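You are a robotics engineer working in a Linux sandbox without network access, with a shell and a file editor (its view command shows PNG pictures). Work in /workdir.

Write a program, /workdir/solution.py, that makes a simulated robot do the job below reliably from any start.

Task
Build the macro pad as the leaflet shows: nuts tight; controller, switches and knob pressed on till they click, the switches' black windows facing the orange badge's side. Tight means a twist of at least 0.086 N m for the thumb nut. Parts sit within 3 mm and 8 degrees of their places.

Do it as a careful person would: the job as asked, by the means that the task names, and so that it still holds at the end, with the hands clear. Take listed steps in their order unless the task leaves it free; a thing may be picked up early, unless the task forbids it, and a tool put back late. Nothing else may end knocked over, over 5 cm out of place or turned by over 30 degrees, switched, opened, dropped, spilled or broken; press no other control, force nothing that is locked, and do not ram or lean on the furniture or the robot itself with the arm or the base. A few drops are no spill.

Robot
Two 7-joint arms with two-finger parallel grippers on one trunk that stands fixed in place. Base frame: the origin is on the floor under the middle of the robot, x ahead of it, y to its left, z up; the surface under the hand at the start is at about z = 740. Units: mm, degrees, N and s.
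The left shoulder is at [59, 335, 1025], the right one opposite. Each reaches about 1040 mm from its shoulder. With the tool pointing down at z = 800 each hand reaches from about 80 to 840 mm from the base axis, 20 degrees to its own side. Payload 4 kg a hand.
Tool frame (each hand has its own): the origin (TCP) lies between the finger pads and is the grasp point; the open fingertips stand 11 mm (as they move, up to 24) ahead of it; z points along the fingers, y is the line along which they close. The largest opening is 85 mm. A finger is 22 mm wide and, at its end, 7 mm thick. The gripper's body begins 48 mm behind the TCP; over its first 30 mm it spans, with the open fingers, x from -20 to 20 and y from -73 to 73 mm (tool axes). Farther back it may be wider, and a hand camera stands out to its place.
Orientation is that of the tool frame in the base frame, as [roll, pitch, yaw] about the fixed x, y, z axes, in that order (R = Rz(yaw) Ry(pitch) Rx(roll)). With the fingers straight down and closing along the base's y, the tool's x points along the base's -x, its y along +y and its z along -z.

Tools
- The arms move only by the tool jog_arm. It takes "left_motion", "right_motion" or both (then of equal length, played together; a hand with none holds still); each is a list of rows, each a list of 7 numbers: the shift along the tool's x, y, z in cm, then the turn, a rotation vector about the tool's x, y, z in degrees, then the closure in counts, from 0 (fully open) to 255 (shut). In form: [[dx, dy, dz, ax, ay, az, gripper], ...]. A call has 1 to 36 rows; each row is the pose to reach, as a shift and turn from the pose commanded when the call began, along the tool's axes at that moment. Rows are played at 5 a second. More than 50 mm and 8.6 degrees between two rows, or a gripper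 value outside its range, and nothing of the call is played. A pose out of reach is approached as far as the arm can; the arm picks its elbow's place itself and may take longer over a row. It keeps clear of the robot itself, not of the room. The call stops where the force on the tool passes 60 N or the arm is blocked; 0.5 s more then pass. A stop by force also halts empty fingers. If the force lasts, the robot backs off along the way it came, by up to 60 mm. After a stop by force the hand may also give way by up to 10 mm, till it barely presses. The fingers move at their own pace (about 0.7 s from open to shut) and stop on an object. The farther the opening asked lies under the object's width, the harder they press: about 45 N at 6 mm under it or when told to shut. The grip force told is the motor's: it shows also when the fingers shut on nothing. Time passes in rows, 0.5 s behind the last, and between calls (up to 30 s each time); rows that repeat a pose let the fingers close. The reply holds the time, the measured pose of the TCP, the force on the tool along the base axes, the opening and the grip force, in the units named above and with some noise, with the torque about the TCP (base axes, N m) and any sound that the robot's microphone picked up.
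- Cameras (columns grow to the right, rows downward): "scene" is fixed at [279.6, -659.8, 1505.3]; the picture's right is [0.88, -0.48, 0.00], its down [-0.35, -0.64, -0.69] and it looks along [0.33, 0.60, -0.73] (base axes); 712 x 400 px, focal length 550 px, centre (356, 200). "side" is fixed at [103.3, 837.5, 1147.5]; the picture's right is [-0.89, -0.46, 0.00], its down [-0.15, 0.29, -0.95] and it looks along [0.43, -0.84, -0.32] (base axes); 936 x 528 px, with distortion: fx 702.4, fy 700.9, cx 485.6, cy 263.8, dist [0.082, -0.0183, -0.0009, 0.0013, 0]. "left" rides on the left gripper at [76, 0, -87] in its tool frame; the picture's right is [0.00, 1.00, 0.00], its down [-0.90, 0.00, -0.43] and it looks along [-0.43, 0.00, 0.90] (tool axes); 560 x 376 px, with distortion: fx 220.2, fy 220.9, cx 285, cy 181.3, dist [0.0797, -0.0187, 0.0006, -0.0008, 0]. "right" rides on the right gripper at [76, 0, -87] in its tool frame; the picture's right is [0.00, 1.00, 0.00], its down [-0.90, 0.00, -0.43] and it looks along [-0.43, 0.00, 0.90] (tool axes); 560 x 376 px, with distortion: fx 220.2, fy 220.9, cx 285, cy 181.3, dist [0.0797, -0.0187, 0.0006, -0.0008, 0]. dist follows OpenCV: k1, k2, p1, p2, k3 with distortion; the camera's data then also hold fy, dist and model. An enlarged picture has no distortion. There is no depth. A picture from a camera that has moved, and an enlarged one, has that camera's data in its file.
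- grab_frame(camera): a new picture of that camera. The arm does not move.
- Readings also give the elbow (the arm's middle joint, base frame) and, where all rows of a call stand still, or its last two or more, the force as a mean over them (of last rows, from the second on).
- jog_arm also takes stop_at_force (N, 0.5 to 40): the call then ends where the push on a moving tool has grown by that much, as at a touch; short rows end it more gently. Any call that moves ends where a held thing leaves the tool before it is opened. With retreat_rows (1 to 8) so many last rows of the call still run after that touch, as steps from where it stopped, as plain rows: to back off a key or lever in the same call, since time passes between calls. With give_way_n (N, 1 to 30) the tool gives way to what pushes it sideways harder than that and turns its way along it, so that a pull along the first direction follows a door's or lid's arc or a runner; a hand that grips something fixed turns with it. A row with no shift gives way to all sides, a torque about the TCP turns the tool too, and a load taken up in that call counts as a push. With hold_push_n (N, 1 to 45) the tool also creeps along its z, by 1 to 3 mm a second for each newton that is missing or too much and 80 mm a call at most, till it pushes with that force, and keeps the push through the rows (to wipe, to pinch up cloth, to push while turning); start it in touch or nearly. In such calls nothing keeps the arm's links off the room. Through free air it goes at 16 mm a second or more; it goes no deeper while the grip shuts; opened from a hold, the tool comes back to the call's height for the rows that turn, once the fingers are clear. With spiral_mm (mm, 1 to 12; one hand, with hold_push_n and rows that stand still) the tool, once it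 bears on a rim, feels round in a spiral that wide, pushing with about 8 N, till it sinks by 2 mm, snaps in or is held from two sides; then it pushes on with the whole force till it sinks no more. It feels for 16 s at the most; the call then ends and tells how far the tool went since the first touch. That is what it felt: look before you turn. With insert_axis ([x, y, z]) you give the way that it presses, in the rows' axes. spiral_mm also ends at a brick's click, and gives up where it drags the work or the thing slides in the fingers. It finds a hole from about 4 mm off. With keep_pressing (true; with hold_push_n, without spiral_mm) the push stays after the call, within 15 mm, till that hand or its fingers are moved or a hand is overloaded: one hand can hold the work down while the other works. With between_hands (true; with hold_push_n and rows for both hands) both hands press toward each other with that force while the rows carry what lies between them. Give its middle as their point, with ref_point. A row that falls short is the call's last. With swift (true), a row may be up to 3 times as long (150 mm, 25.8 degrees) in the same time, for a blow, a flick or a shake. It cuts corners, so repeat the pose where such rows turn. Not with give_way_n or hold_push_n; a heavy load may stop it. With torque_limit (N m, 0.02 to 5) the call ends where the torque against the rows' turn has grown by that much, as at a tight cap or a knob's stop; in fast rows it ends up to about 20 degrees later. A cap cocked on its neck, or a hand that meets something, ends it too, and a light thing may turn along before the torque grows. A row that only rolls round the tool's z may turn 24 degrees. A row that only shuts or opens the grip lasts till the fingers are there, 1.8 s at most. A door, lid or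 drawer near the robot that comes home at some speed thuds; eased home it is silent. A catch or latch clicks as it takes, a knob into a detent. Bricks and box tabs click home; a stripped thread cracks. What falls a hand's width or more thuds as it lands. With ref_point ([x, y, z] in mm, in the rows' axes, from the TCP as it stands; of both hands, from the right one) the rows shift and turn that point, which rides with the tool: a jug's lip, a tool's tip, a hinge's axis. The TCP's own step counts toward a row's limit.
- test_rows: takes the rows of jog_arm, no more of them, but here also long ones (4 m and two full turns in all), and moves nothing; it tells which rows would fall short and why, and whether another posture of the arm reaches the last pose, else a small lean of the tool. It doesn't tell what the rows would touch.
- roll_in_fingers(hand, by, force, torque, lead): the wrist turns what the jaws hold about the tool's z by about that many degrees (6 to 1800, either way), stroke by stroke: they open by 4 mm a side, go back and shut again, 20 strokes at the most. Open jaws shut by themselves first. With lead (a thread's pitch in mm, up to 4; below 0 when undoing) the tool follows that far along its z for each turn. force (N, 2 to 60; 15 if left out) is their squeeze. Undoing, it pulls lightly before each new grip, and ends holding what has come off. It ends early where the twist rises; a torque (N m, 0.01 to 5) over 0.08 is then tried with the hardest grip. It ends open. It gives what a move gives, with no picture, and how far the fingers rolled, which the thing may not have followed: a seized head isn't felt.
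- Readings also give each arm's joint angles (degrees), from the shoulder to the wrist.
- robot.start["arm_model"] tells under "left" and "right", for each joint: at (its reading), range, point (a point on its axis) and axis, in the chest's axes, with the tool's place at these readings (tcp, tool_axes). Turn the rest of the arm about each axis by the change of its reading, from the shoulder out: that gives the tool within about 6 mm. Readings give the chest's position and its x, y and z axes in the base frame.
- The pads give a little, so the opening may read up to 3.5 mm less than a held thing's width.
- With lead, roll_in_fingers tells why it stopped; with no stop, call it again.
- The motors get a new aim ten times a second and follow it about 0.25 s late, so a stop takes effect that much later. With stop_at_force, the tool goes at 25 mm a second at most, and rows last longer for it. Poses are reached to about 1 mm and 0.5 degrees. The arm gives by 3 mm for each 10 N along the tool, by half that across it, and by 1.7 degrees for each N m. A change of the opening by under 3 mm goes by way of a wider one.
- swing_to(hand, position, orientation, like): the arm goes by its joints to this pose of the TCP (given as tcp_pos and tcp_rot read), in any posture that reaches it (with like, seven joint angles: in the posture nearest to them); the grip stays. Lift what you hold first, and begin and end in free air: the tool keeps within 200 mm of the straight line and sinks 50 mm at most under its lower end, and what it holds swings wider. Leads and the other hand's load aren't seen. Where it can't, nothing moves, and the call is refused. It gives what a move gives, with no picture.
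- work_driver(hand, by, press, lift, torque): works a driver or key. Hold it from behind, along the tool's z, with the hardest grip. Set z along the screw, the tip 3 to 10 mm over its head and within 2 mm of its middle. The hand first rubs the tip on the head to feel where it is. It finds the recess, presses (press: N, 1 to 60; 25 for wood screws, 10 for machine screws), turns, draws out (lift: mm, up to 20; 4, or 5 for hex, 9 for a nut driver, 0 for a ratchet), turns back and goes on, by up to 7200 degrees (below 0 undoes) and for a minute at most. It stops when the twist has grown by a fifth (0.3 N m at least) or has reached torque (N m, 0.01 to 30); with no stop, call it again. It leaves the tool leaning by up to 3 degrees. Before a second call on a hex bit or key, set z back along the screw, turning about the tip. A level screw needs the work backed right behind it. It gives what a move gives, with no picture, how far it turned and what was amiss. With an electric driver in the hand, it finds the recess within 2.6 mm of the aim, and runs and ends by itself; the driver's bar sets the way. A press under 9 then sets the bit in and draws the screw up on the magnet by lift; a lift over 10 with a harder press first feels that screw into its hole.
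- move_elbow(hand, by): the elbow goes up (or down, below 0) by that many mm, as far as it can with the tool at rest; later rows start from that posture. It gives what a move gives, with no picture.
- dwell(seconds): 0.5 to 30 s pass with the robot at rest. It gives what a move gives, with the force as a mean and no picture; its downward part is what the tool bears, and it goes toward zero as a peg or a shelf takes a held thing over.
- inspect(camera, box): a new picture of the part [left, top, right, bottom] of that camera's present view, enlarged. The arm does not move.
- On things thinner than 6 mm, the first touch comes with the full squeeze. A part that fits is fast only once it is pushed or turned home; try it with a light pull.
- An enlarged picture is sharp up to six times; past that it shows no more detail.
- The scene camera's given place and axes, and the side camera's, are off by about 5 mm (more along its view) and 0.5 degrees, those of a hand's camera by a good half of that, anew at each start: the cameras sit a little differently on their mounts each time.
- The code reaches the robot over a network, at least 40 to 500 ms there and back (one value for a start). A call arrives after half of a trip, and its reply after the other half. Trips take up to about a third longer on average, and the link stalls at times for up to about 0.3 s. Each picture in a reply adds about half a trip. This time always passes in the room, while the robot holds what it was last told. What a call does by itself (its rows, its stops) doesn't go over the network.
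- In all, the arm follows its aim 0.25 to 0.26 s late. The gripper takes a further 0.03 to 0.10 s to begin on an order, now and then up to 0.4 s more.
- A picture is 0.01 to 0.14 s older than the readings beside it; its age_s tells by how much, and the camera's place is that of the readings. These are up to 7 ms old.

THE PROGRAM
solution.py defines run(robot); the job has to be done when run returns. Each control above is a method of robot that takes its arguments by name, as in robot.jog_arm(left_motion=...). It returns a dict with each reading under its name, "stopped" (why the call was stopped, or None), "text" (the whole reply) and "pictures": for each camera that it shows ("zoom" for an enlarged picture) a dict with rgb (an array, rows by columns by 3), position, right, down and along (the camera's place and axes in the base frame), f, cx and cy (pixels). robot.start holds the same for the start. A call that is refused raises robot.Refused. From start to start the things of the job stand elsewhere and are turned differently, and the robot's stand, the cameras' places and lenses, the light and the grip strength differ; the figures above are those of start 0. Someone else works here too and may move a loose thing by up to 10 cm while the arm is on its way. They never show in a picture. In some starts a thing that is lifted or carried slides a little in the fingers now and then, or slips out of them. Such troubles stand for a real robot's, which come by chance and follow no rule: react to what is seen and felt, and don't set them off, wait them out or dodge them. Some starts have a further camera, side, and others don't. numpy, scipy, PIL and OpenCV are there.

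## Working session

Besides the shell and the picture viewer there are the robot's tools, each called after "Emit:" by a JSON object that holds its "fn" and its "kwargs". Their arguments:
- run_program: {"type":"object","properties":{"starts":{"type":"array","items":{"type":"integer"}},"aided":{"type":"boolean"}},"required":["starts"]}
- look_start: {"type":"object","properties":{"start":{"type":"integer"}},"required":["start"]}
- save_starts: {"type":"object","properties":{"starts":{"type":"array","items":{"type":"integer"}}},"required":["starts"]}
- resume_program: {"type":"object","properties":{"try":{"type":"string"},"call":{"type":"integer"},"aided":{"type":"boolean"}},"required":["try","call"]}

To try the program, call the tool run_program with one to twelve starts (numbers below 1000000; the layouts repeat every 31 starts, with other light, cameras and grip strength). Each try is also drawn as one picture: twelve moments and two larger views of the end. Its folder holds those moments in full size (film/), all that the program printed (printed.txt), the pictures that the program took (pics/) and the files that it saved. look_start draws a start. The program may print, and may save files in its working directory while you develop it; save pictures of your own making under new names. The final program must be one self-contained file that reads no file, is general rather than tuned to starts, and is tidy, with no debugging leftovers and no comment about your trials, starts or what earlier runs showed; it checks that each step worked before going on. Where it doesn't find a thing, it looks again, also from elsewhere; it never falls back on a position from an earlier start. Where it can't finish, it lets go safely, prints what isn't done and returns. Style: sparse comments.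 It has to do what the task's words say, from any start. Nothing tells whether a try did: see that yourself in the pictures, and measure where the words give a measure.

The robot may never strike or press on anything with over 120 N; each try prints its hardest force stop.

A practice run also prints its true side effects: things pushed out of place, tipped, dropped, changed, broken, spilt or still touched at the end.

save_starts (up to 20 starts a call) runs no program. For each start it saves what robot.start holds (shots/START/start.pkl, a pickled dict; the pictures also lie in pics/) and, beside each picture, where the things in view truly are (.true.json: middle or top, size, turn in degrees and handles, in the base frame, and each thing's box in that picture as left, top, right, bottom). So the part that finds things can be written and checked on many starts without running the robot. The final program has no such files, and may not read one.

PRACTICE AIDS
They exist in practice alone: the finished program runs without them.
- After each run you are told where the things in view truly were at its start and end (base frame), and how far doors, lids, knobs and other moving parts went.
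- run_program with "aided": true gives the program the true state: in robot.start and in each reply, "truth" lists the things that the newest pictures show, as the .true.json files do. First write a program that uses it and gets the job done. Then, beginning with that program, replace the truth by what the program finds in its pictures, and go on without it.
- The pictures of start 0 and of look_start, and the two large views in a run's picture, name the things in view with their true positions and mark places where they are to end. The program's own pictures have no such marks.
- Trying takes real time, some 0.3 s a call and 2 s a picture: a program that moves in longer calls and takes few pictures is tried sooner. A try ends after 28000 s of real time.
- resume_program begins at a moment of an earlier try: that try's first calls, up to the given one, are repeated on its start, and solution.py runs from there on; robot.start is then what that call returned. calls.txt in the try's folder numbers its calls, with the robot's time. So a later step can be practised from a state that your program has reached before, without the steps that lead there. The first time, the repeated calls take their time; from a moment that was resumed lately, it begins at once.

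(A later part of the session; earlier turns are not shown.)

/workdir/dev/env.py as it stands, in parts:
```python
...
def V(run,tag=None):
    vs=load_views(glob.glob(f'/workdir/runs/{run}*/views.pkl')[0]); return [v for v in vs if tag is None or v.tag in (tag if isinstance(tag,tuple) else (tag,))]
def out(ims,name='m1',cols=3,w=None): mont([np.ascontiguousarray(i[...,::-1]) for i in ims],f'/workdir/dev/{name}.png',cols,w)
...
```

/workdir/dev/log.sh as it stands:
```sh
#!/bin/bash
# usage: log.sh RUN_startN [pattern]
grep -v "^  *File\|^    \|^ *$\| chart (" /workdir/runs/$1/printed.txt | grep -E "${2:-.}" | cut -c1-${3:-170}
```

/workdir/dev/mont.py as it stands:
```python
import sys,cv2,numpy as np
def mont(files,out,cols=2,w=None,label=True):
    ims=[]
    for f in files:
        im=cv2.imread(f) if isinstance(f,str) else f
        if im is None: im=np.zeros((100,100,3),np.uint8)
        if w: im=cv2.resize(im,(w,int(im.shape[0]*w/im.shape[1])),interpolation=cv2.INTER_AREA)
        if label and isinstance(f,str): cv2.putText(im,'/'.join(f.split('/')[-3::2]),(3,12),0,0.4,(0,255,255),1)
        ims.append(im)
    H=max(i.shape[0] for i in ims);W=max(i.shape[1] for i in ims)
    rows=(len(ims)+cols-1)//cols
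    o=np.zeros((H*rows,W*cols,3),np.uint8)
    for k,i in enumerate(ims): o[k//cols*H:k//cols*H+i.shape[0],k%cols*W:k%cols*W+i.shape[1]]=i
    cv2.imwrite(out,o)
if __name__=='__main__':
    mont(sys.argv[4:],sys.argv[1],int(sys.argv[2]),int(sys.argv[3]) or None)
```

```bash
cd /workdir; dev/log.sh 025_start3 | sed -n '7,200p' | grep -v SOUND | cut -c1-150
```

```text
[55 103s] steel base <[648.34  77.65 739.86] tilt 0.1 yaw -176.9> scores [0.9, 0.71] from guess [ 0.78 -0.52 -1.42]
[55 103s] grip left moving cost 31.5 32.78 lean 5.95 at [0.   0.   1.77] crowd 0.0
[59 112s] took False -0.03 opening 55.8 force 37.4 off [ 0.4  -0.04 -0.13]
[62 120s] set down 0.07 lean 6.26 opening 55.8
[68 127s] steel base <[396.78   4.02 739.54] tilt 0.1 yaw -102.3> scores [0.96, 0.75] from guess [-1.22  0.02 -0.36]
[68 127s] STEP 4 bottom frame call 68
[72 133s] bottom frame <[665.14 343.76 751.43] tilt 0.3 yaw -106.0> scores [0.87, 0.68] from guess [ 0.03 -0.   -0.15]
[72 133s] grip left final cost 0.0 2.56 lean 0.28 at [ 0.    0.   -1.15] crowd 0.0
[76 141s] took False -0.58 opening 55.8 force 33.6 off [0.34 0.58 0.47]
[79 145s] held <[-0.13  0.    0.59] tilt 0.7 yaw 0.0> 0.94 1 pad <[-0.38 -0.36 -0.  ] tilt 0.0 yaw 0.1> 0.8 view 30
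[84 153s] lowered False <[-0.01 -0.    1.71] tilt 0.1 yaw 0.0>
[90 159s] laid <[-0.38 -0.49 -0.38] tilt 0.6 yaw 0.0> 0.96 ends [-0.39 -0.37]
[90 159s] STEP 5 circuit board call 90
[94 168s] circuit board <[829.31 253.11 747.57] tilt 4.6 yaw -29.7> scores [0.92, 0.53] from guess [ 1.3   0.56 -1.07]
[98 174s] switch plate <[747.16 321.03 751.15] tilt 0.3 yaw -105.6> scores [0.77, 0.57, 0.39, 0.36, 0.37, 0.36] from guess [ 0.17  0.29 -0.49]
[98 174s] grip left moving cost 35.45 37.23 lean 13.54 at [12.   0.  -3.3] crowd 0.0
[101 183s] took False -0.39 opening 55.9 force 37.3 off [-0.12 -0.35  0.37]
[104 191s] set down 0.16 lean 17.99 opening 55.9
[110 198s] circuit board <[665.86 344.02 751.69] tilt 0.3 yaw -106.0> scores [0.94, 0.54] from guess [ 0.72  0.25 -0.21]
[110 198s] grip left final cost 0.0 2.56 lean 0.3 at [ 0.   0.  -3.3] crowd 0.0
[113 204s] took False 0.31 opening 55.9 force 35.9 off [ 0.04  0.13 -0.51]
[116 209s] held <[ 0.28 -0.03  0.28] tilt 0.1 yaw -0.0> 0.92 1 pad <[0.1  0.14 0.01] tilt 0.0 yaw -0.3> 0.95 view 39
[122 218s] lowered False <[-0.03  0.36  2.47] tilt 0.2 yaw 0.1>
[128 224s] laid <[0.61 0.03 0.02] tilt 0.5 yaw 0.2> 0.89 ends [-0.41  0.44]
[128 224s] STEP 6 spacer frame call 128
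[132 230s] spacer frame <[501.67 389.99 751.27] tilt 0.3 yaw -105.7> scores [0.97, 0.71] from guess [-0.02 -0.16 -0.15]
[132 230s] grip left final cost 0.0 2.42 lean 0.31 at [ 0.    0.   -2.13] crowd 0.0
[135 237s] took False -0.15 opening 55.7 force 34.6 off [-0.   -0.34 -0.05]
[138 242s] held <[-0.11 -0.02  0.36] tilt 0.0 yaw -0.1> 0.93 1 pad <[ 0.94  0.22 -0.01] tilt 0.0 yaw -0.1> 0.84 view 44
[146 252s] lowered False <[-0.3  -0.3   2.94] tilt 0.2 yaw 0.0>
[152 258s] laid <[-0.16 -0.2  -0.42] tilt 0.2 yaw -0.1> 0.94 ends [-0.2  -0.65]
[152 258s] STEP 7 switch plate call 152
[156 264s] switch plate <[746.84 320.93 751.04] tilt 0.2 yaw -105.8> scores [0.86, 0.65] from guess [-0.33 -0.1  -0.11]
[156 264s] grip left final cost 0.0 2.72 lean 0.19 at [ 0.   0.  -3.3] crowd 0.0
[159 271s] took False -0.64 opening 56.0 force 34.9 off [-0.34  1.03  0.24]
[162 276s] held <[ 0.15 -0.01  0.3 ] tilt 0.1 yaw -0.1> 0.92 1 pad <[ 0.   -0.07 -0.02] tilt 0.0 yaw 0.0> 0.92 view 49
[166 282s] lowered False <[-0.04 -0.29  2.84] tilt 0.1 yaw 0.1>
[172 288s] laid <[-0.33 -0.52 -0.97] tilt 0.3 yaw 0.1> 0.79 ends [-0.51 -1.43]
[172 288s] STEP 8 survey of the small parts call 172
[196 322s] pad <[-0.36 -0.39 -0.16] tilt 0.0 yaw -0.0> 0.87
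[196 322s] STEP 9 thumb nut 1 call 196
[200 328s] examined [498.14 164.1  749.9 ] [(np.float64(0.9), 'thumb nut')] <[498.5  163.87 740.45] tilt 0.2 yaw 4.9> views 66
[200 328s] grip left final cost 0.0 3.19 lean 0.0 at [0.  0.  5.5] crowd 0.0
[203 337s] took False 0.13 opening 15.9 force 32.9 off [ 0.09 -0.27 -0.13]
[206 342s] held [0.03 0.18 0.03] tilt 3.13 score 0.84 agree 0.97 view 68
[207 342s] slot thumb nut 1 <[ 0.32 -0.1  -0.01] tilt 0.0 yaw 0.1> 0.66 view 69
[207 342s] marks [ 0.06  0.2  -0.  ] 0.9
[213 351s] nut at True [ 0.42 -0.11  4.11]
[214 412s] rolled 900.0 [ 0.02 -0.19  2.81] fingers rolled: 900.0 | strokes: 6
[216 482s] rolled 1800.0 [-0.07 -0.46  0.91] fingers rolled: 900.0 | strokes: 6
[218 531s] rolled 2173.0 [ 0.15 -0.46  0.51] fingers rolled: 373.0 | strokes: 5 | stopped: the twist at the wrist rose to the torque asked for
[225 541s] nut top 0.3
[225 541s] STEP 10 thumb nut 2 call 225
[225 541s] STEP 11 thumb nut 3 call 225
[229 546s] examined [ 407.83 -135.12  749.9 ] [(np.float64(0.91), 'thumb nut')] <[ 408.55 -134.92  740.58] tilt 4.2 yaw 68.1> views 70
[229 546s] grip left final cost 0.0 1.74 lean 0.0 at [0.  0.  5.5] crowd 0.0
[232 555s] took False -0.27 opening 16.1 force 35.1 off [-0.49 -0.05 -0.03]
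[235 559s] held [-0.61  0.16  0.02] tilt 3.31 score 0.81 agree 0.97 view 72
[236 559s] slot thumb nut 3 <[ 0.33 -0.05  0.  ] tilt 0.0 yaw -0.0> 0.57 view 73
[236 559s] marks [ 0.06 -0.04  0.  ] 0.67
[243 568s] nut at True [-0.48  0.3   4.23]
[244 628s] rolled 910.0 [-0.92  0.55  3.03] fingers rolled: 910.0 | strokes: 6
[246 699s] rolled 1810.0 [-1.05  0.6   1.83] fingers rolled: 900.0 | strokes: 6
[248 749s] rolled 2199.0 [-0.7   0.54  1.23] fingers rolled: 389.0 | strokes: 5 | stopped: the twist at the wrist rose to the torque asked for
[255 758s] nut top 0.5
[255 758s] STEP 12 thumb nut 4 call 255
[255 758s] STEP 13 controller call 255
[260 769s] examined [ 745.71 -230.7   749.9 ] [(np.float64(1.01), 'controller')] <[ 745.07 -231.14  744.84] tilt 0.1 yaw -26.4> views 74
[260 769s] grip right final cost 0.0 4.58 lean 0.0 at [ 0.  -6.7  5. ] crowd 0.01
[264 777s] took False -0.24 opening 17.8 force 33.1 off [ 0.55 -0.59  0.14]
[267 782s] held [-0.4   0.11 -0.04] tilt 0.5 score 0.97 agree 0.78 view 76
[268 782s] slot controller <[-0.11 -0.98 -0.02] tilt 0.0 yaw 0.7> 0.71 view 77
[268 782s] marks [ 0.06  0.11 -0.  ] 0.97
[275 792s] pressed 8 [-0.13 -0.01  0.24] [-0.1  0.1  0.9]
[277 794s] STEP 14 green switch 1 call 277
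[281 799s] examined [524.84 -48.14 749.9 ] [(np.float64(0.96), 'green switch')] <[524.66 -48.3  748.67] tilt 0.0 yaw -2.0> views 78
[281 799s] grip right final cost 0.0 7.61 lean 0.0 at [0.  0.  3.7] crowd 0.0
[285 811s] took False -0.34 opening 11.2 force 40.0 off [0.27 0.39 0.14]
[288 816s] held [-0.19 -0.02 -0.  ] tilt 0.58 score 0.74 agree 0.53 view 80
[289 816s] slot green switch 1 <[-0.08 -0.04  0.  ] tilt 0.0 yaw 0.0> 0.82 view 81
[294 824s] pressed 8 [-0.23  0.63  0.46] [-0.1 -0.8  0.5]
[296 826s] STEP 15 green switch 2 call 296
[300 832s] examined [ 530.47 -258.23  749.9 ] [(np.float64(0.92), 'green switch')] <[ 530.28 -258.31  748.66] tilt 0.0 yaw 50.6> views 82
[300 832s] grip right moving cost 30.41 31.53 lean 38.0 at [0.  0.  0.4] crowd 0.0
[303 840s] took False -0.21 opening 15.5 force 39.0 off [-0.04  0.89  0.05]
[306 848s] set down -0.1 lean 37.9 opening 15.5
[312 856s] examined [ 482.73 -193.55  749.9 ] [(np.float64(0.97), 'green switch')] <[ 482.66 -193.65  748.15] tilt 0.0 yaw -45.5> views 84
[312 856s] grip right final cost 0.0 4.25 lean 0.0 at [0.  0.  3.7] crowd 0.0
[315 864s] took False -0.04 opening 10.6 force 39.9 off [0.15 0.2  0.24]
[318 868s] held [-0.28 -0.02 -0.01] tilt 0.58 score 0.73 agree 0.53 view 86
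[319 868s] slot green switch 2 <[-0.07  0.34 -0.01] tilt 0.0 yaw -0.1> 0.84 view 87
[326 878s] pressed 8 [-0.24  0.35  0.96] [ 0.1 -0.8  1.2]
[328 881s] STEP 16 yellow switch 1 call 328
[332 885s] examined [494.34  33.89 749.9 ] [(np.float64(0.92), 'yellow switch')] <[494.22  33.72 748.5 ] tilt 0.0 yaw -141.0> views 88
[332 885s] grip right final cost 0.0 1.77 lean 0.0 at [0.  0.  3.7] crowd 0.0
[335 892s] took False -0.24 opening 11.3 force 39.7 off [0.13 0.77 0.24]
[338 896s] held [-0.45 -0.02 -0.01] tilt 0.58 score 0.78 agree 0.67 view 90
[339 896s] slot yellow switch 1 <[ 0.24 -0.46  0.  ] tilt 0.0 yaw 0.0> 0.73 view 91
[346 906s] pressed 8 [0.07 0.7  0.46] [0.4 0.3 0.1]
[348 908s] STEP 17 yellow switch 2 call 348
[352 913s] examined [ 444.84 -145.18  749.9 ] [(np.float64(0.99), 'yellow switch')] <[ 444.71 -145.33  748.42] tilt 0.1 yaw 32.9> views 92
[352 913s] grip right moving cost 27.98 28.43 lean 12.0 at [0.  0.  0.4] crowd 0.0
[355 921s] took False 0.29 opening 15.7 force 34.0 off [ 0.43  0.61 -0.49]
[358 925s] set down 0.0 lean 12.2 opening 15.7
[364 932s] examined [ 421.98 -206.4   749.9 ] [(np.float64(0.99), 'yellow switch')] <[ 421.86 -206.61  748.02] tilt 0.1 yaw 15.1> views 94
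[364 932s] grip right final cost 0.0 5.92 lean 0.0 at [0.  0.  3.7] crowd 0.0
[367 941s] took False -0.74 opening 11.3 force 40.2 off [0.03 0.12 0.24]
[370 946s] held [-0.27 -0.02 -0.01] tilt 0.48 score 0.74 agree 0.66 view 96
[371 946s] slot yellow switch 2 <[-0.3   0.27  0.  ] tilt 0.0 yaw -0.1> 0.89 view 97
[378 957s] pressed 8 [-0.18  0.35  0.76] [0.2 0.9 1.1]
[380 959s] STEP 18 yellow switch 3 call 380
[384 964s] examined [475.5  115.95 749.9 ] [(np.float64(1.0), 'yellow switch')] <[475.45 115.79 747.98] tilt 0.0 yaw 90.8> views 98
[384 964s] grip right moving cost 27.5 27.84 lean 0.0 at [0.  0.  0.4] crowd 0.0
[387 970s] took False -0.38 opening 15.4 force 40.1 off [ 0.32 -0.24  0.18]
[390 975s] set down 0.1 lean 0.1 opening 15.4
[396 982s] examined [434.1  160.87 749.9 ] [(np.float64(1.01), 'yellow switch')] <[434.2  160.69 748.63] tilt 0.0 yaw 105.1> views 100
[396 982s] grip right final cost 0.0 8.5 lean 0.0 at [0.  0.  3.7] crowd 0.0
[400 994s] took False -0.54 opening 10.6 force 39.4 off [-0.16 -0.98 -0.26]
[403 1000s] held [ 0.7  -0.    0.02] tilt 0.49 score 0.65 agree 0.71 view 102
[404 1000s] slot yellow switch 3 <[ 0.07 -0.18 -0.01] tilt 0.0 yaw 0.1> 0.82 view 103
[411 1010s] pressed 8 [0.2  0.66 0.93] [-0.2 -0.3 -0.2]
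[413 1012s] STEP 19 yellow switch 4 call 413
[417 1018s] examined [ 518.22 -146.26  749.9 ] [(np.float64(0.91), 'yellow switch')] <[ 518.16 -146.42  749.31] tilt 0.0 yaw -140.9> views 104
[417 1018s] grip right final cost 0.0 1.71 lean 0.0 at [0.  0.  3.7] crowd 0.0
[420 1025s] took False -0.34 opening 10.3 force 39.7 off [ 0.44 -0.31 -0.46]
[423 1028s] held [-0.24 -0.02 -0.  ] tilt 0.6 score 0.7 agree 0.7 view 106
[424 1028s] slot yellow switch 4 <[ 0.37 -0.19 -0.01] tilt 0.0 yaw 0.0> 0.8 view 107
[431 1038s] pressed 8 [0.24 0.72 0.75] [-0.7 -0.1  0.6]
[433 1041s] STEP 20 yellow switch 5 call 433
[437 1046s] examined [462.43 -41.28 749.9 ] [(np.float64(1.0), 'yellow switch')] <[462.33 -41.42 748.41] tilt 0.0 yaw -89.3> views 108
[437 1046s] grip right final cost 0.0 0.94 lean 0.0 at [0.  0.  3.7] crowd 0.0
[440 1052s] took False -0.44 opening 10.9 force 39.9 off [0.11 0.07 0.04]
[443 1055s] held [-0.2  -0.02 -0.01] tilt 0.36 score 0.81 agree 0.81 view 110
[444 1055s] slot yellow switch 5 <[-0.26  0.65  0.  ] tilt 0.0 yaw -0.0> 0.81 view 111
[447 1061s] pressed 8 [0.24 0.12 1.66] [-0.8 -0.4  2.6]
[448 1063s] pressed 16 [-0.01  0.37  1.16] [0.4 0.1 1.6]
[450 1065s] STEP 21 yellow switch 6 call 450
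[454 1071s] examined [ 595.92 -272.68  749.9 ] [(np.float64(0.99), 'yellow switch')] <[ 595.87 -272.86  748.61] tilt 0.1 yaw 37.4> views 112
[454 1071s] grip right moving cost 31.48 32.96 lean 12.0 at [0.  0.  0.4] crowd 0.01
[457 1078s] took False 0.06 opening 15.0 force 31.6 off [ 0.37 -0.24  0.11]
[460 1083s] set down 0.0 lean 11.9 opening 14.4
[466 1090s] examined [ 482.17 -193.84  749.9 ] [(np.float64(1.0), 'yellow switch')] <[ 481.97 -193.95  748.73] tilt 0.0 yaw 73.7> views 114
[466 1090s] grip right final cost 0.0 8.39 lean 0.0 at [0.  0.  3.7] crowd 0.0
[470 1102s] took False -0.14 opening 10.4 force 40.2 off [ 0.16 -0.71 -0.96]
[471 1103s]    SLIP stopped in row 2 (right hand): the held thing left the tool; the commanded pose  [[358.1, 445.4, 930.3], [480.7, -194.1, 781.5]]
yellow switch 6: the yellow switch slipped out of the fingers
[471 1103s] TROUBLE the yellow switch slipped out of the fingers
[496 1139s] pad <[-0.31 -0.09 -0.16] tilt 0.0 yaw 0.1> 0.75
[501 1149s] examined [ 484.24 -194.17  749.9 ] [(np.float64(0.93), 'yellow switch')] <[ 485.82 -194.62  748.19] tilt 29.4 yaw 74.3> views 130
[501 1149s] grip right moving cost 27.5 27.79 lean 0.79 at [0.  0.  0.4] crowd 0.0
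[504 1157s] took False -0.24 opening 15.7 force 34.4 off [-0.39  0.27 -0.04]
[507 1164s] set down 0.35 lean 29.54 opening 15.7
[513 1171s] examined [ 463.73 -115.24  749.9 ] [(np.float64(1.01), 'yellow switch')] <[ 463.72 -115.45  748.47] tilt 0.1 yaw 15.0> views 132
[513 1171s] grip right final cost 0.0 5.68 lean 0.0 at [0.  0.  3.7] crowd 0.0
[516 1180s] took False -0.54 opening 11.0 force 39.6 off [-0.18 -0.41 -0.16]
[519 1185s] held [ 0.18 -0.02  0.01] tilt 0.51 score 0.68 agree 0.73 view 134
[520 1185s] slot yellow switch 6 <[ 0.36 -0.16 -0.  ] tilt 0.0 yaw -0.2> 0.81 view 135
[523 1191s] pressed 8 [-0.05  0.27  1.54] [-0.3 -0.1  2.1]
[524 1192s] pressed 16 [0.01 0.56 0.84] [0.4 0.3 0.5]
[526 1195s] STEP 22 yellow switch 7 call 526
[532 1206s] END
```

```bash
cd /workdir; ls -l --time-style=+%H:%M:%S runs/025_start3/state_*.pkl | awk '{print $6,$7}' | sort | tr '\n' ' ' | sed 's/runs.025_start3.state_//g'; echo; ls -l --time-style=+%H:%M:%S runs/025_start*/printed.txt runs/025_start*/film.png| awk '{print $6,$7}'; dev/log.sh 025_start0 | sed -n '7,200p' | grep -v "SOUND\|STEP" | cut -c1-150
```

```text
00:00:05 14.pkl 00:00:58 15.pkl 00:02:29 16.pkl 00:03:18 17.pkl 00:04:41 18.pkl 00:06:07 19.pkl 00:06:55 20.pkl 00:07:46 21.pkl 00:11:16 22.pkl 23:29:07 0.pkl 23:29:46 1.pkl 23:30:27 2.pkl 23:31:10 3.pkl 23:32:22 4.pkl 23:33:21 5.pkl 23:35:09 6.pkl 23:36:05 7.pkl 23:36:47 8.pkl 23:37:43 9.pkl 23:51:45 10.pkl 23:51:45 11.pkl 23:59:01 12.pkl 23:59:01 13.pkl 
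00:00:00 runs/025_start0/film.png
00:09:39 runs/025_start0/printed.txt
00:00:00 runs/025_start13/film.png
23:47:28 runs/025_start13/printed.txt
00:00:00 runs/025_start3/film.png
00:11:28 runs/025_start3/printed.txt
00:00:00 runs/025_start7/film.png
23:47:01 runs/025_start7/printed.txt
[54 113s] steel base <[543.06   9.77 739.96] tilt 0.1 yaw -90.0> scores [0.94, 0.69] from guess [-0.3   0.13  2.31]
[59 124s] bottom frame <[635.26 302.66 752.  ] tilt 1.1 yaw -78.3> scores [0.86, 0.71] from guess [-0.79  0.11  1.44]
[59 124s] grip left final cost 0.0 3.38 lean 1.15 at [ 0.    0.   -1.15] crowd 0.0
[63 134s] took False -0.64 opening 55.9 force 38.2 off [ 0.21  0.38 -0.07]
[66 139s] held <[ 0.25 -0.04 -0.04] tilt 0.4 yaw -0.1> 0.96 1 pad <[-0.01 -1.08 -0.  ] tilt 0.0 yaw 0.1> 0.62 view 28
[74 152s] lowered False <[-0.07  0.18  2.54] tilt 0.1 yaw -0.2>
[80 160s] laid <[-0.02  0.23 -0.63] tilt 0.2 yaw 0.1> 0.94 ends [-0.66 -0.6 ]
[84 166s] circuit board <[551.8  285.3  751.67] tilt 0.7 yaw -77.9> scores [0.95, 0.55] from guess [-0.53  0.48 -0.32]
[84 166s] grip left final cost 0.0 2.69 lean 0.72 at [ 0.   0.  -3.3] crowd 0.01
[87 175s] took False -0.87 opening 55.9 force 41.3 off [-0.02  0.4   0.47]
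[90 179s] held <[0.39 0.09 0.02] tilt 0.3 yaw -0.1> 0.89 7 pad <[ 0.03  0.09 -0.03] tilt 0.0 yaw -0.4> 0.93 view 33
[98 192s] lowered False <[0.37 0.59 2.99] tilt 0.1 yaw -0.2>
[104 200s] laid <[ 0.28  0.26 -0.34] tilt 0.4 yaw -0.3> 0.93 ends [-0.01 -0.66]
[108 206s] spacer frame <[468.72 267.88 751.88] tilt 0.2 yaw -78.1> scores [0.95, 0.71] from guess [-0.29  0.7   0.16]
[108 206s] grip left final cost 0.0 1.93 lean 0.2 at [ 0.    0.   -2.13] crowd 0.0
[111 214s] took False -0.25 opening 56.0 force 39.1 off [0.16 0.11 0.25]
[113 218s]    SLIP stopped in row 8 (left hand): the held thing left the tool; the commanded pose i [[464.3, 56.5, 828.7], [358.8, -445.2, 931.1]]
spacer frame: the spacer frame slipped out of the fingers
[113 218s] TROUBLE the spacer frame slipped out of the fingers
[137 257s] pad <[-0.23  0.38 -0.02] tilt 0.0 yaw -0.0> 0.88
[141 265s] spacer frame <[441.95  79.83 746.26] tilt 4.4 yaw -83.2> scores [0.96, 0.79] from guess [ 0.05 -0.06 -0.58]
[141 265s] grip left final cost 0.0 3.04 lean 4.41 at [ 0.    0.   -2.13] crowd 0.0
[145 277s] took False 0.48 opening 56.2 force 39.4 off [-0.36 -1.84 -0.51]
[148 281s] held <[ 0.05 -0.04  0.45] tilt 0.7 yaw -0.6> 0.9 1 pad <[0.59 0.14 0.01] tilt 0.0 yaw -0.2> 0.85 view 54
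[152 288s] lowered False <[-0.66  0.32  3.37] tilt 0.1 yaw -0.0>
[158 296s] laid <[-0.7  -0.14  0.02] tilt 0.2 yaw 0.1> 0.95 ends [-0.    0.04]
[162 303s] switch plate <[718.19 320.48 751.31] tilt 1.1 yaw -78.2> scores [0.83, 0.65, 0.4, 0.39, 0.38, 0.36] from guess [-0.    0.4  -0.93]
[162 303s] grip left final cost 0.0 2.72 lean 1.12 at [ 0.   0.  -3.3] crowd 0.01
[166 313s] took False 0.89 opening 56.0 force 41.5 off [-0.13 -0.47 -0.89]
[169 317s] held <[0.2  0.05 0.17] tilt 0.4 yaw 0.1> 0.88 7 pad <[-0.18  0.23 -0.01] tilt 0.0 yaw 0.1> 0.91 view 59
[177 330s] lowered False <[-0.57  0.3   3.58] tilt 0.2 yaw -0.2>
[183 338s] laid <[-0.6   0.19 -0.7 ] tilt 0.6 yaw 0.1> 0.72 ends [-0.49 -0.91]
[207 378s] pad <[-0.41  0.37 -0.03] tilt 0.0 yaw -0.1> 0.69
[211 386s] examined [448.53  19.1  749.9 ] [(np.float64(0.97), 'thumb nut')] <[448.86  19.14 739.32] tilt 0.2 yaw 4.6> views 76
[211 386s] grip left final cost 0.0 2.73 lean 0.0 at [0.  0.  5.5] crowd 0.0
[214 394s] took False -0.37 opening 15.9 force 43.4 off [-0.1   0.98  0.37]
[217 399s] held [0.28 0.06 0.05] tilt 3.01 score 0.82 agree 0.97 view 78
[218 399s] slot thumb nut 1 <[-0.44  0.06 -0.  ] tilt 0.0 yaw 0.2> 0.54 view 79
[218 399s] marks [ 0.02 -0.07  0.  ] 0.65
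[222 407s] nut at True [0.41 0.35 4.1 ]
[223 468s] rolled 890.0 [0.49 1.13 2.7 ] fingers rolled: 890.0 | strokes: 6
[225 539s] rolled 1780.0 [0.77 0.72 0.6 ] fingers rolled: 890.0 | strokes: 6
[227 589s] rolled 2179.0 [0.68 0.66 0.8 ] fingers rolled: 399.0 | strokes: 5 | stopped: the twist at the wrist rose to the torque asked for
[234 600s] nut top 0.3
[238 607s] examined [344.35 -44.93 749.9 ] [(np.float64(0.91), 'thumb nut')] <[343.92 -44.91 740.22] tilt 0.1 yaw 2.2> views 80
[238 607s] grip left final cost 0.0 2.02 lean 0.0 at [0.  0.  5.5] crowd 0.0
[243 618s] took False -0.57 opening 15.7 force 42.3 off [-0.04  0.8   0.47]
[246 622s] held [0.19 0.16 0.06] tilt 3.83 score 0.83 agree 0.97 view 82
[247 622s] slot thumb nut 3 <[-1.37 -0.31 -0.  ] tilt 0.0 yaw 0.2> 0.71 view 83
[247 622s] marks [ 0.12 -0.02 -0.  ] 0.83
[250 628s] nut at True [0.89 0.39 4.1 ]
[251 689s] rolled 890.0 [0.36 1.59 2.3 ] fingers rolled: 890.0 | strokes: 6
[253 760s] rolled 1790.0 [0.76 1.14 1.6 ] fingers rolled: 900.0 | strokes: 6
[255 812s] rolled 2189.0 [-0.47  2.14  0.8 ] fingers rolled: 399.0 | strokes: 5 | stopped: the twist at the wrist rose to the torque asked for
[262 823s] nut top 0.1
[267 835s] examined [ 626.78 -178.43  749.9 ] [(np.float64(0.97), 'controller')] <[ 626.57 -178.41  744.46] tilt 0.1 yaw 85.4> views 84
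[267 835s] grip right final cost 0.0 5.43 lean 0.0 at [ 0.  -6.7  5. ] crowd 0.0
[270 843s] took False 0.34 opening 8.0 force 0.1 off [-0.46  2.38 -2.84]
controller: the fingers did not get the controller
[272 846s] TROUBLE the fingers did not get the controller
[296 887s] pad <[-0.35 -0.94  0.03] tilt 0.0 yaw 0.6> 0.65
[296 887s] stray [-68.28  18.6   27.  ] {'green switch': 1.71}
[301 899s] examined [ 626.74 -178.32  749.9 ] [(np.float64(0.97), 'controller')] <[ 626.37 -178.3   744.8 ] tilt 0.1 yaw 85.5> views 100
[301 899s] grip right final cost 0.0 25.42 lean 0.0 at [ 0.  -6.7  5. ] crowd 0.0
[306 910s] took False 0.5 opening 7.5 force 0.2 off [-0.46 -0.05 -2.6 ]
controller: the fingers did not get the controller
[308 912s] TROUBLE the fingers did not get the controller
[332 952s] pad <[ 0.23 -0.16 -0.05] tilt 0.0 yaw -0.3> 0.67
[337 964s] examined [ 627.13 -178.18  749.9 ] [(np.float64(0.93), 'controller')] <[ 626.75 -178.29  744.39] tilt 0.0 yaw 85.2> views 116
[337 964s] grip right moving cost 27.98 28.24 lean 12.0 at [0. 0. 7.] crowd 0.0
[341 974s] took False 0.29 opening 18.2 force 40.3 off [-0.47  0.75 -0.09]
[344 980s] set down 0.49 lean 11.7 opening 18.2
[350 988s] examined [432.58  11.12 749.9 ] [(np.float64(0.97), 'controller')] <[433.45  11.13 740.99] tilt 0.0 yaw 90.2> views 118
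[350 988s] grip right final cost 0.0 4.74 lean 0.0 at [ 0.  -6.7  5. ] crowd 0.0
[353 996s] took False 0.6 opening 18.0 force 37.8 off [ 0.55  0.14 -0.9 ]
[355 1003s]    SLIP stopped in row 22 (right hand): the held thing left the tool; the commanded pose [[358.9, 447.0, 931.0], [466.9, 62.9, 827.8]]
controller: the controller slipped out of the fingers
[355 1003s] TROUBLE the controller slipped out of the fingers
[379 1044s] pad <[-0.23 -0.29 -0.19] tilt 0.0 yaw 0.1> 0.68
[379 1044s] stray [-68.77  18.48  27.  ] {'green switch': 1.7}
[383 1050s] examined [622.44  13.97 749.9 ] [(np.float64(1.0), 'yellow switch'), (np.float64(0.34), 'controller')] <[622.63  13.96 748.39] tilt 0.0 ya
[387 1058s] examined [458.59  29.64 749.9 ] [(np.float64(0.81), 'controller'), (np.float64(0.23), 'yellow switch'), (np.float64(0.13), 'green switch')
[387 1058s] grip left moving cost 30.54 34.82 lean 20.06 at [0. 0. 7.] crowd 0.0
[391 1077s] took False 0.37 opening 34.1 force 40.4 off [-0.2   0.78 -0.75]
[394 1086s] set down 3.31 lean 52.0 opening 34.1
[400 1095s] examined [441.03 102.18 749.9 ] [(np.float64(1.0), 'controller')] <[440.81 102.13 739.84] tilt 0.2 yaw -104.7> views 138
[400 1095s] grip left final cost 0.0 3.69 lean 0.0 at [ 0.  -6.7  5. ] crowd 0.01
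[403 1105s] took False -0.49 opening 18.3 force 35.3 off [ 0.59  0.38 -0.31]
[406 1109s] held [0.17 0.17 0.02] tilt 0.65 score 0.97 agree 0.8 view 140
[407 1109s] slot controller <[ 0.06 -0.03 -0.01] tilt 0.0 yaw -0.0> 0.73 view 141
[407 1109s] marks [ 0.77  0.14 -0.  ] 0.98
[414 1121s] pressed 8 [-0.47  0.48 -0.43] [ 0.5 -0.5  0.4]
[420 1129s] examined [561.33  93.19 766.9 ] [(np.float64(0.75), 'thumb nut'), (np.float64(0.44), 'green switch')] <[562.01  93.13 763.86] tilt 5.4 yaw
[424 1140s] examined [476.14 -29.08 749.9 ] [(np.float64(0.94), 'green switch')] <[476.1  -29.09 748.05] tilt 0.0 yaw 90.3> views 144
[424 1140s] grip left final cost 0.0 6.47 lean 0.0 at [0.  0.  3.7] crowd 0.0
[427 1149s] took False -0.64 opening 11.2 force 45.0 off [0.3  0.4  0.34]
[431 1158s] held [-0.25 -0.04 -0.01] tilt 0.88 score 0.6 agree 0.51 view 146
[432 1158s] slot green switch 1 <[ 0.08  0.02 -0.  ] tilt 0.0 yaw 0.3> 0.91 view 147
[433 1161s]    SLIP heard: thud | stopped in row 3 (left hand): the held thing left the tool; the co [[530.6, 47.4, 822.9], [360.9, -445.7, 931.3]]
green switch 1: the green switch slipped out of the fingers
[433 1161s] TROUBLE the green switch slipped out of the fingers
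[458 1207s] END
```

```bash
cd /workdir; dev/log.sh 025_start7 | sed -n '7,200p' | grep -v "SOUND\|STEP" | cut -c1-150 | head -60;  dev/log.sh 025_start13 | sed -n '7,200p' | grep -v "SOUND\|STEP" | cut -c1-150 | head -32
```

```text
[55 118s] steel base <[693.96  29.81 740.15] tilt 0.0 yaw 61.2> scores [0.86, 0.72] from guess [-0.15  1.37  3.57]
[55 118s] grip left moving cost 30.0 30.43 lean 0.03 at [0.   0.   1.77] crowd 0.0
[59 127s] took False -0.03 opening 56.1 force 35.4 off [ 0.01  0.63 -0.17]
[61 131s]    SLIP stopped in row 7 (left hand): the held thing left the tool; the commanded pose i [[561.2, 63.4, 826.3], [359.6, -443.4, 929.7]]
steel base: the steel base slipped out of the fingers
[61 131s] TROUBLE the steel base slipped out of the fingers
[85 179s] steel base <[694.17  29.64 740.15] tilt 0.0 yaw 61.2> scores [0.87, 0.78] from guess [-0.48  0.08  1.8 ]
[85 179s] grip left moving cost 30.0 31.0 lean 0.04 at [0.   0.   1.77] crowd 0.0
[89 188s] took False -0.22 opening 56.3 force 35.1 off [-0.53 -0.21  0.32]
[92 197s] set down 0.25 lean 0.42 opening 56.3
[98 205s] steel base <[411.37 112.83 739.97] tilt 0.1 yaw 61.3> scores [0.93, 0.75] from guess [1.37 0.83 0.07]
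[102 212s] bottom frame <[770.45 255.69 752.07] tilt 0.5 yaw -89.1> scores [0.9, 0.72] from guess [-0.63 -0.14  1.13]
[102 212s] grip left final cost 0.0 5.04 lean 0.51 at [ 0.    0.   -1.15] crowd 0.0
[106 221s] took False 0.49 opening 56.1 force 32.4 off [ 0.64  0.09 -0.68]
[109 227s] held <[ 0.05 -0.06 -0.46] tilt 0.4 yaw -0.3> 0.97 1 pad <[ 0.19  0.42 -0.  ] tilt 0.0 yaw 0.2> 0.76 view 44
[112 234s] lowered False <[ 0.15 -0.23  2.7 ] tilt 0.2 yaw -0.0>
[118 241s] laid <[ 0.25 -0.27 -0.17] tilt 0.2 yaw 0.2> 0.98 ends [-0.28 -0.07]
[122 248s] circuit board <[572.14   2.9  740.03] tilt 0.4 yaw 83.8> scores [0.91, 0.55] from guess [ 0.26  0.12 -0.18]
[122 248s] grip left final cost 12.0 18.77 lean 51.82 at [0. 0. 0.] crowd 0.0
[125 260s] took True -1.42 opening 56.1 force 32.3 off [-0.03  0.14 -0.35]
[128 264s] held <[-0.98  0.02 -0.48] tilt 0.3 yaw 0.1> 0.93 1 pad <[-0.6  -0.03  0.01] tilt 0.0 yaw -0.0> 0.89 view 49
[131 270s] lowered False <[ 0.04 -0.2   3.44] tilt 0.2 yaw 0.1>
[137 279s] laid <[ 0.16 -0.43 -0.18] tilt 0.6 yaw 0.0> 0.92 ends [-0.18 -0.18]
[141 286s] spacer frame <[600.4  253.49 752.04] tilt 0.9 yaw -89.4> scores [0.92, 0.72] from guess [ 0.28 -0.15 -0.34]
[141 286s] grip left final cost 0.0 5.4 lean 0.91 at [ 0.    0.   -2.13] crowd 0.0
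[144 293s] took False 0.29 opening 55.9 force 32.4 off [ 0.13 -0.21 -0.79]
[147 300s] held <[-0.13  0.05 -0.09] tilt 0.1 yaw 0.1> 0.93 1 pad <[ 0.95 -0.52  0.02] tilt 0.0 yaw -0.1> 0.89 view 54
[155 312s] lowered False <[-0.12 -0.06  2.75] tilt 0.0 yaw -0.1>
[161 320s] laid <[-0.01 -0.14  0.51] tilt 0.0 yaw -0.2> 0.96 ends [0.48 0.54]
[166 336s] switch plate <[855.44 256.91 751.89] tilt 0.8 yaw -89.3> scores [0.9, 0.72] from guess [0.83 0.   0.18]
[166 336s] grip left moving cost 40.88 44.7 lean 17.17 at [-81.85   5.    -3.5 ] crowd 0.0
[169 347s] took False 0.09 opening 20.4 force 33.5 off [-0.49 -0.53 -0.35]
[173 359s] set down -0.5 lean 18.03 opening 20.4
[179 367s] switch plate <[599.82 252.9  751.25] tilt 0.6 yaw 90.4> scores [0.58, 0.53, 0.41, 0.42, 0.58, 0.53] from guess [-0.58 -0.59 -0.65]
switch plate: the switch plate is not where it was seen
[179 367s] TROUBLE the switch plate is not where it was seen
[203 407s] pad <[-0.22 -0.18  0.03] tilt 0.0 yaw 0.3> 0.94
[207 414s] switch plate <[600.05 252.75 751.57] tilt 0.1 yaw 90.4> scores [0.6, 0.53, 0.3, 0.32, 0.3, 0.3] from guess [ 0.14  0.08 -0.54]
[207 414s] grip left final cost 0.0 5.44 lean 0.05 at [ 0.   0.  -3.3] crowd 0.02
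[211 425s] took False 0.63 opening 56.2 force 34.0 off [-0.25 -0.96 -0.53]
[214 430s] held <[-0.17  0.07 -0.18] tilt 0.3 yaw 0.1> 0.68 7 pad <[ 0.04 -0.15  0.02] tilt 0.0 yaw -0.3> 0.94 view 77
[222 442s] lowered False <[ 0.61 -0.25  1.5 ] tilt 0.1 yaw -0.1>
[228 450s] laid <[ 0.52 -0.26 -0.67] tilt 0.5 yaw -0.4> 0.52 ends [-0.76 -0.59]
switch plate: the switch plate does not lie flat on the stack
[228 450s] TROUBLE the switch plate does not lie flat on the stack
[252 488s] pad <[ 0.09 -0.55  0.04] tilt 0.0 yaw -0.1> 0.56
[256 494s] switch plate <[420.9  129.72 759.34] tilt 0.9 yaw -118.5> scores [0.28, 0.3, 0.33, 0.31, 0.28, 0.29] from guess [ -8.57 -17.09  -1.63]
switch plate: the switch plate is not where it was seen
[256 494s] TROUBLE the switch plate is not where it was seen
[280 532s] pad <[-0.07 -0.13  0.05] tilt 0.0 yaw -0.1> 0.54
[284 538s] switch plate <[420.91 129.68 759.57] tilt 0.4 yaw 61.4> scores [0.29, 0.27, 0.29, 0.27, 0.31, 0.31] from guess [ -8.07 -16.83  -0.76]
switch plate: the switch plate is not where it was seen
[284 538s] TROUBLE the switch plate is not where it was seen
[308 577s] pad <[ 0.09 -0.71  0.03] tilt 0.0 yaw 0.1> 0.56
[312 583s] switch plate <[421.08 129.58 759.44] tilt 0.9 yaw 61.5> scores [0.27, 0.29, 0.3, 0.3, 0.22, 0.2] from guess [ -8.46 -17.39  -1.41]
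switch plate: the switch plate is not where it was seen
[312 583s] TROUBLE the switch plate is not where it was seen
[336 621s] pad <[-0.11 -0.48  0.03] tilt 0.0 yaw 0.1> 0.55
[340 627s] switch plate <[421.04 129.79 759.26] tilt 0.9 yaw -118.6> scores [0.28, 0.29, 0.32, 0.31, 0.28, 0.29] from guess [ -8.41 -17.35  -2.15]
switch plate: the switch plate is not where it was seen
[55 108s] steel base <[722.48  -8.39 739.91] tilt 0.0 yaw 117.0> scores [0.95, 0.69] from guess [ 0.55  0.66 -0.17]
[55 108s] grip right moving cost 36.0 38.79 lean 3.99 at [0.   0.   1.77] crowd 0.01
[58 117s] took True -2.0 opening 56.6 force 38.6 off [ 0.36 -0.35  0.22]
[61 125s] set down -0.09 lean 4.01 opening 56.6
[67 132s] steel base <[428.34  38.96 739.87] tilt 0.0 yaw 116.9> scores [0.97, 0.77] from guess [ 0.34 -1.04 -0.13]
[73 145s] bottom frame <[712.45 224.   752.  ] tilt 0.2 yaw -97.3> scores [0.9, 0.73] from guess [-0.07 -0.02  0.57]
[73 145s] grip left final cost 0.0 8.03 lean 0.2 at [ 0.    0.   -1.15] crowd 0.0
[78 158s] took False -0.05 opening 56.1 force 34.2 off [-0.78  0.08  0.05]
[80 163s]    SLIP stopped in row 15 (left hand): the held thing left the tool; the commanded pose  [[485.5, 81.7, 828.0], [360.4, -445.3, 930.5]]
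bottom frame: the bottom frame slipped out of the fingers
[80 163s] TROUBLE the bottom frame slipped out of the fingers
[104 197s] pad <[-0.01  0.14 -0.06] tilt 0.0 yaw -0.2> 0.87
[108 204s] bottom frame <[499.96 100.89 745.74] tilt 3.6 yaw 176.6> scores [0.96, 0.76] from guess [-0.07  0.17  0.29]
[108 204s] grip left final cost 1.44 6.85 lean 3.61 at [-12.     0.    -1.15] crowd 0.0
[113 221s] took False -0.36 opening 55.9 force 34.8 off [ 0.27 -0.5   0.14]
[116 225s] held <[-0.3   0.02  0.48] tilt 0.6 yaw 0.2> 0.95 1 pad <[-0.47 -0.67 -0.01] tilt 0.0 yaw -0.9> 0.65 view 46
[120 232s] lowered False <[-0.66 -0.5   2.84] tilt 0.1 yaw -0.1>
[126 238s] laid <[-0.57 -0.38 -0.11] tilt 0.3 yaw 0.2> 0.96 ends [-0.12 -0.1 ]
[130 244s] circuit board <[628.27 235.08 751.76] tilt 0.6 yaw -97.4> scores [0.95, 0.56] from guess [ 0.49 -0.03 -0.42]
[130 244s] grip left final cost 0.0 6.88 lean 0.56 at [ 0.   0.  -3.3] crowd 0.0
[133 254s] took False -0.17 opening 56.2 force 37.3 off [-0.27  0.13  0.16]
[136 260s] held <[-0.47 -0.07  0.23] tilt 0.1 yaw 0.1> 0.88 7 pad <[-0.27 -0.86 -0.03] tilt 0.0 yaw -0.2> 0.93 view 51
[144 271s] lowered False <[-0.35 -0.58  3.1 ] tilt 0.2 yaw -0.1>
[150 278s] laid <[ 0.1   0.15 -0.52] tilt 0.5 yaw -0.2> 0.89 ends [-0.9  -0.13]
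[154 284s] spacer frame <[543.94 245.89 752.19] tilt 0.2 yaw -97.5> scores [0.95, 0.73] from guess [ 0.19 -0.16 -0.01]
[154 284s] grip left final cost 0.0 6.94 lean 0.2 at [ 0.    0.   -2.13] crowd 0.0
[157 293s] took False -0.06 opening 55.9 force 35.1 off [-0.28  0.06 -0.04]
[159 299s]    SLIP stopped in row 19 (left hand): the held thing left the tool; the commanded pose  [[384.4, 37.5, 828.9], [359.2, -444.6, 928.4]]
spacer frame: the spacer frame slipped out of the fingers
[159 299s] TROUBLE the spacer frame slipped out of the fingers
[183 333s] pad <[ 0.19  0.53 -0.08] tilt 0.0 yaw 0.3> 0.87
[187 339s] spacer frame <[377.72  45.72 764.91] tilt 3.3 yaw 140.7> scores [0.12, 0.11, 0.15, 0.11, 0.11, 0.12] from guess [-8.98  6.91 12.81]
```

```bash
cd /workdir; dev/log.sh 025_start13 | sed -n '7,200p' | grep -v "SOUND\|STEP" | cut -c1-150 | sed -n '32,62p'; grep "spacer frame chart" runs/025_start13/printed.txt; cd dev; cat > t.py <<'E'
from env import *
a=V('025_start7'); b=V('025_start13'); c=V('025_start0')
print([(v.n,v.tag) for v in a[55:82] if 'survey' not in v.tag])
print([(v.n,v.tag) for v in b[54:] if 'survey' not in v.tag])
out([a[57].rgb,a[59].rgb,a[78].rgb,a[79].rgb,b[-1].rgb,b[-2].rgb,b[70].rgb,b[71].rgb,c[79].rgb],cols=3,w=480)
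E
python3 t.py
```

```text
[187 339s] spacer frame <[377.72  45.72 764.91] tilt 3.3 yaw 140.7> scores [0.12, 0.11, 0.15, 0.11, 0.11, 0.12] from guess [-8.98  6.91 12.81]
spacer frame: the spacer frame is not where it was seen
[187 339s] TROUBLE the spacer frame is not where it was seen
[211 374s] pad <[ 0.17  0.2  -0.14] tilt 0.0 yaw -0.1> 0.91
[215 380s] spacer frame <[328.67  52.21 748.71] tilt 6.5 yaw 139.0> scores [0.95, 0.72] from guess [ 0.03 -0.2   0.13]
[215 380s] grip left final cost 1.5 6.37 lean 4.62 at [ 0.    0.   -2.13] crowd 0.0
[219 392s] took False 0.47 opening 55.9 force 35.5 off [-0.07  0.12 -0.37]
[222 395s] held <[-0.55  0.1  -0.1 ] tilt 0.3 yaw -0.1> 0.87 7 pad <[0.08 0.1  0.  ] tilt 0.0 yaw 0.1> 0.85 view 88
[225 400s] lowered False <[-0.41 -0.16  2.57] tilt 0.2 yaw -0.1>
[231 407s] laid <[-0.46 -0.26  0.28] tilt 0.2 yaw 0.2> 0.94 ends [0.28 0.28]
[235 414s] switch plate <[796.7  213.42 751.14] tilt 1.1 yaw -97.5> scores [0.58, 0.48, 0.41, 0.4, 0.3, 0.29] from guess [ 0.61  0.27 -1.67]
switch plate: the switch plate is not where it was seen
[235 414s] TROUBLE the switch plate is not where it was seen
[259 448s] pad <[ 0.07 -0.18  0.02] tilt 0.0 yaw -0.1> 0.94
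[263 456s] switch plate <[796.79 213.24 751.76] tilt 0.7 yaw -97.5> scores [0.56, 0.46, 0.29, 0.32, 0.29, 0.28] from guess [-0.15  0.09  0.05]
switch plate: the switch plate is not where it was seen
[263 456s] TROUBLE the switch plate is not where it was seen
[287 492s] pad <[-0.12 -0.22  0.07] tilt 0.0 yaw 0.4> 0.9
[291 500s] switch plate <[797.02 213.33 751.47] tilt 0.5 yaw -97.3> scores [0.59, 0.48, 0.29, 0.29, 0.29, 0.28] from guess [ 1.01  0.14 -1.54]
switch plate: the switch plate is not where it was seen
[291 500s] TROUBLE the switch plate is not where it was seen
[315 533s] pad <[-0.2  -0.18 -0.06] tilt 0.0 yaw -0.2> 0.94
[319 541s] switch plate <[796.87 213.43 751.54] tilt 0.4 yaw -97.4> scores [0.58, 0.47, 0.28, 0.28, 0.3, 0.29] from guess [ 1.15  0.44 -1.25]
switch plate: the switch plate is not where it was seen
[319 541s] TROUBLE the switch plate is not where it was seen
[343 573s] pad <[-0.18 -0.03  0.05] tilt 0.0 yaw 0.2> 0.94
[347 581s] switch plate <[796.86 213.55 751.66] tilt 0.5 yaw -97.5> scores [0.59, 0.47, 0.31, 0.3, 0.31, 0.29] from guess [ 0.38  0.18 -0.7 ]
switch plate: the switch plate is not where it was seen
[347 581s] TROUBLE the switch plate is not where it was seen
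[371 614s] pad <[ 0.07 -0.48 -0.01] tilt 0.0 yaw -0.0> 0.94
[375 622s] switch plate <[797.   213.44 751.51] tilt 0.2 yaw -97.4> scores [0.57, 0.46, 0.4, 0.39, 0.29, 0.27] from guess [ 0.33  0.2  -0.35]
[51 89s] spacer frame chart (0.78, 0.86, <[543.85 245.84 751.  ] tilt 0.9 yaw -97.3>)
[108 204s] spacer frame chart (0.78, 0.89, <[543.75 246.05 752.2 ] tilt 2.2 yaw -97.3>)
[183 333s] spacer frame chart (0.68, 0.69, <[386.7   38.81 752.1 ] tilt 10.7 yaw 140.9>)
[211 374s] spacer frame chart (0.71, 0.93, <[328.65  52.42 748.58] tilt 6.4 yaw 139.0>)
[(55, 'peek<view_ends'), (56, 'peek<view_ends'), (57, 'peek<view_ends'), (58, 'peek<view_ends'), (59, 'peek<view_ends'), (60, 'peek<view_ends'), (73, 'peek<view_ends'), (74, 'peek<view_ends'), (75, 'peek<view_ends'), (76, 'peek<view_ends'), (77, 'check_held_plate<lower_plate'), (78, 'peek<view_ends'), (79, 'peek<view_ends')]
[(54, 'peek<view_ends'), (55, 'peek<view_ends'), (68, 'peek<view_ends'), (69, 'peek<view_ends'), (70, 'peek<view_ends'), (71, 'peek<view_ends'), (84, 'peek<view_ends'), (85, 'peek<view_ends'), (86, 'peek<view_ends'), (87, 'peek<view_ends'), (88, 'check_held_plate<lower_plate'), (89, 'peek<view_ends'), (90, 'peek<view_ends'), (91, 'peek<view_ends'), (92, 'peek<view_ends'), (105, 'peek<view_ends'), (106, 'peek<view_ends'), (107, 'peek<view_ends'), (108, 'peek<view_ends'), (121, 'peek<view_ends'), (122, 'peek<view_ends'), (123, 'peek<view_ends'), (124, 'peek<view_ends'), (137, 'peek<view_ends'), (138, 'peek<view_ends'), (139, 'peek<view_ends'), (140, 'peek<view_ends'), (153, 'peek<view_ends'), (154, 'peek<view_ends'), (155, 'peek<view_ends'), (156, 'peek<view_ends'), (169, 'peek<view_ends'), (170, 'peek<view_ends'), (171, 'peek<view_ends'), (172, 'peek<view_ends'), (185, 'peek<view_ends'), (186, 'peek<view_ends'),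 (187, 'peek<view_ends'), (188, 'peek<view_ends'), (201, 'peek<view_ends'), (202, 'peek<view_ends'), (203, 'peek<view_ends'), (204, 'peek<view_ends')]
```

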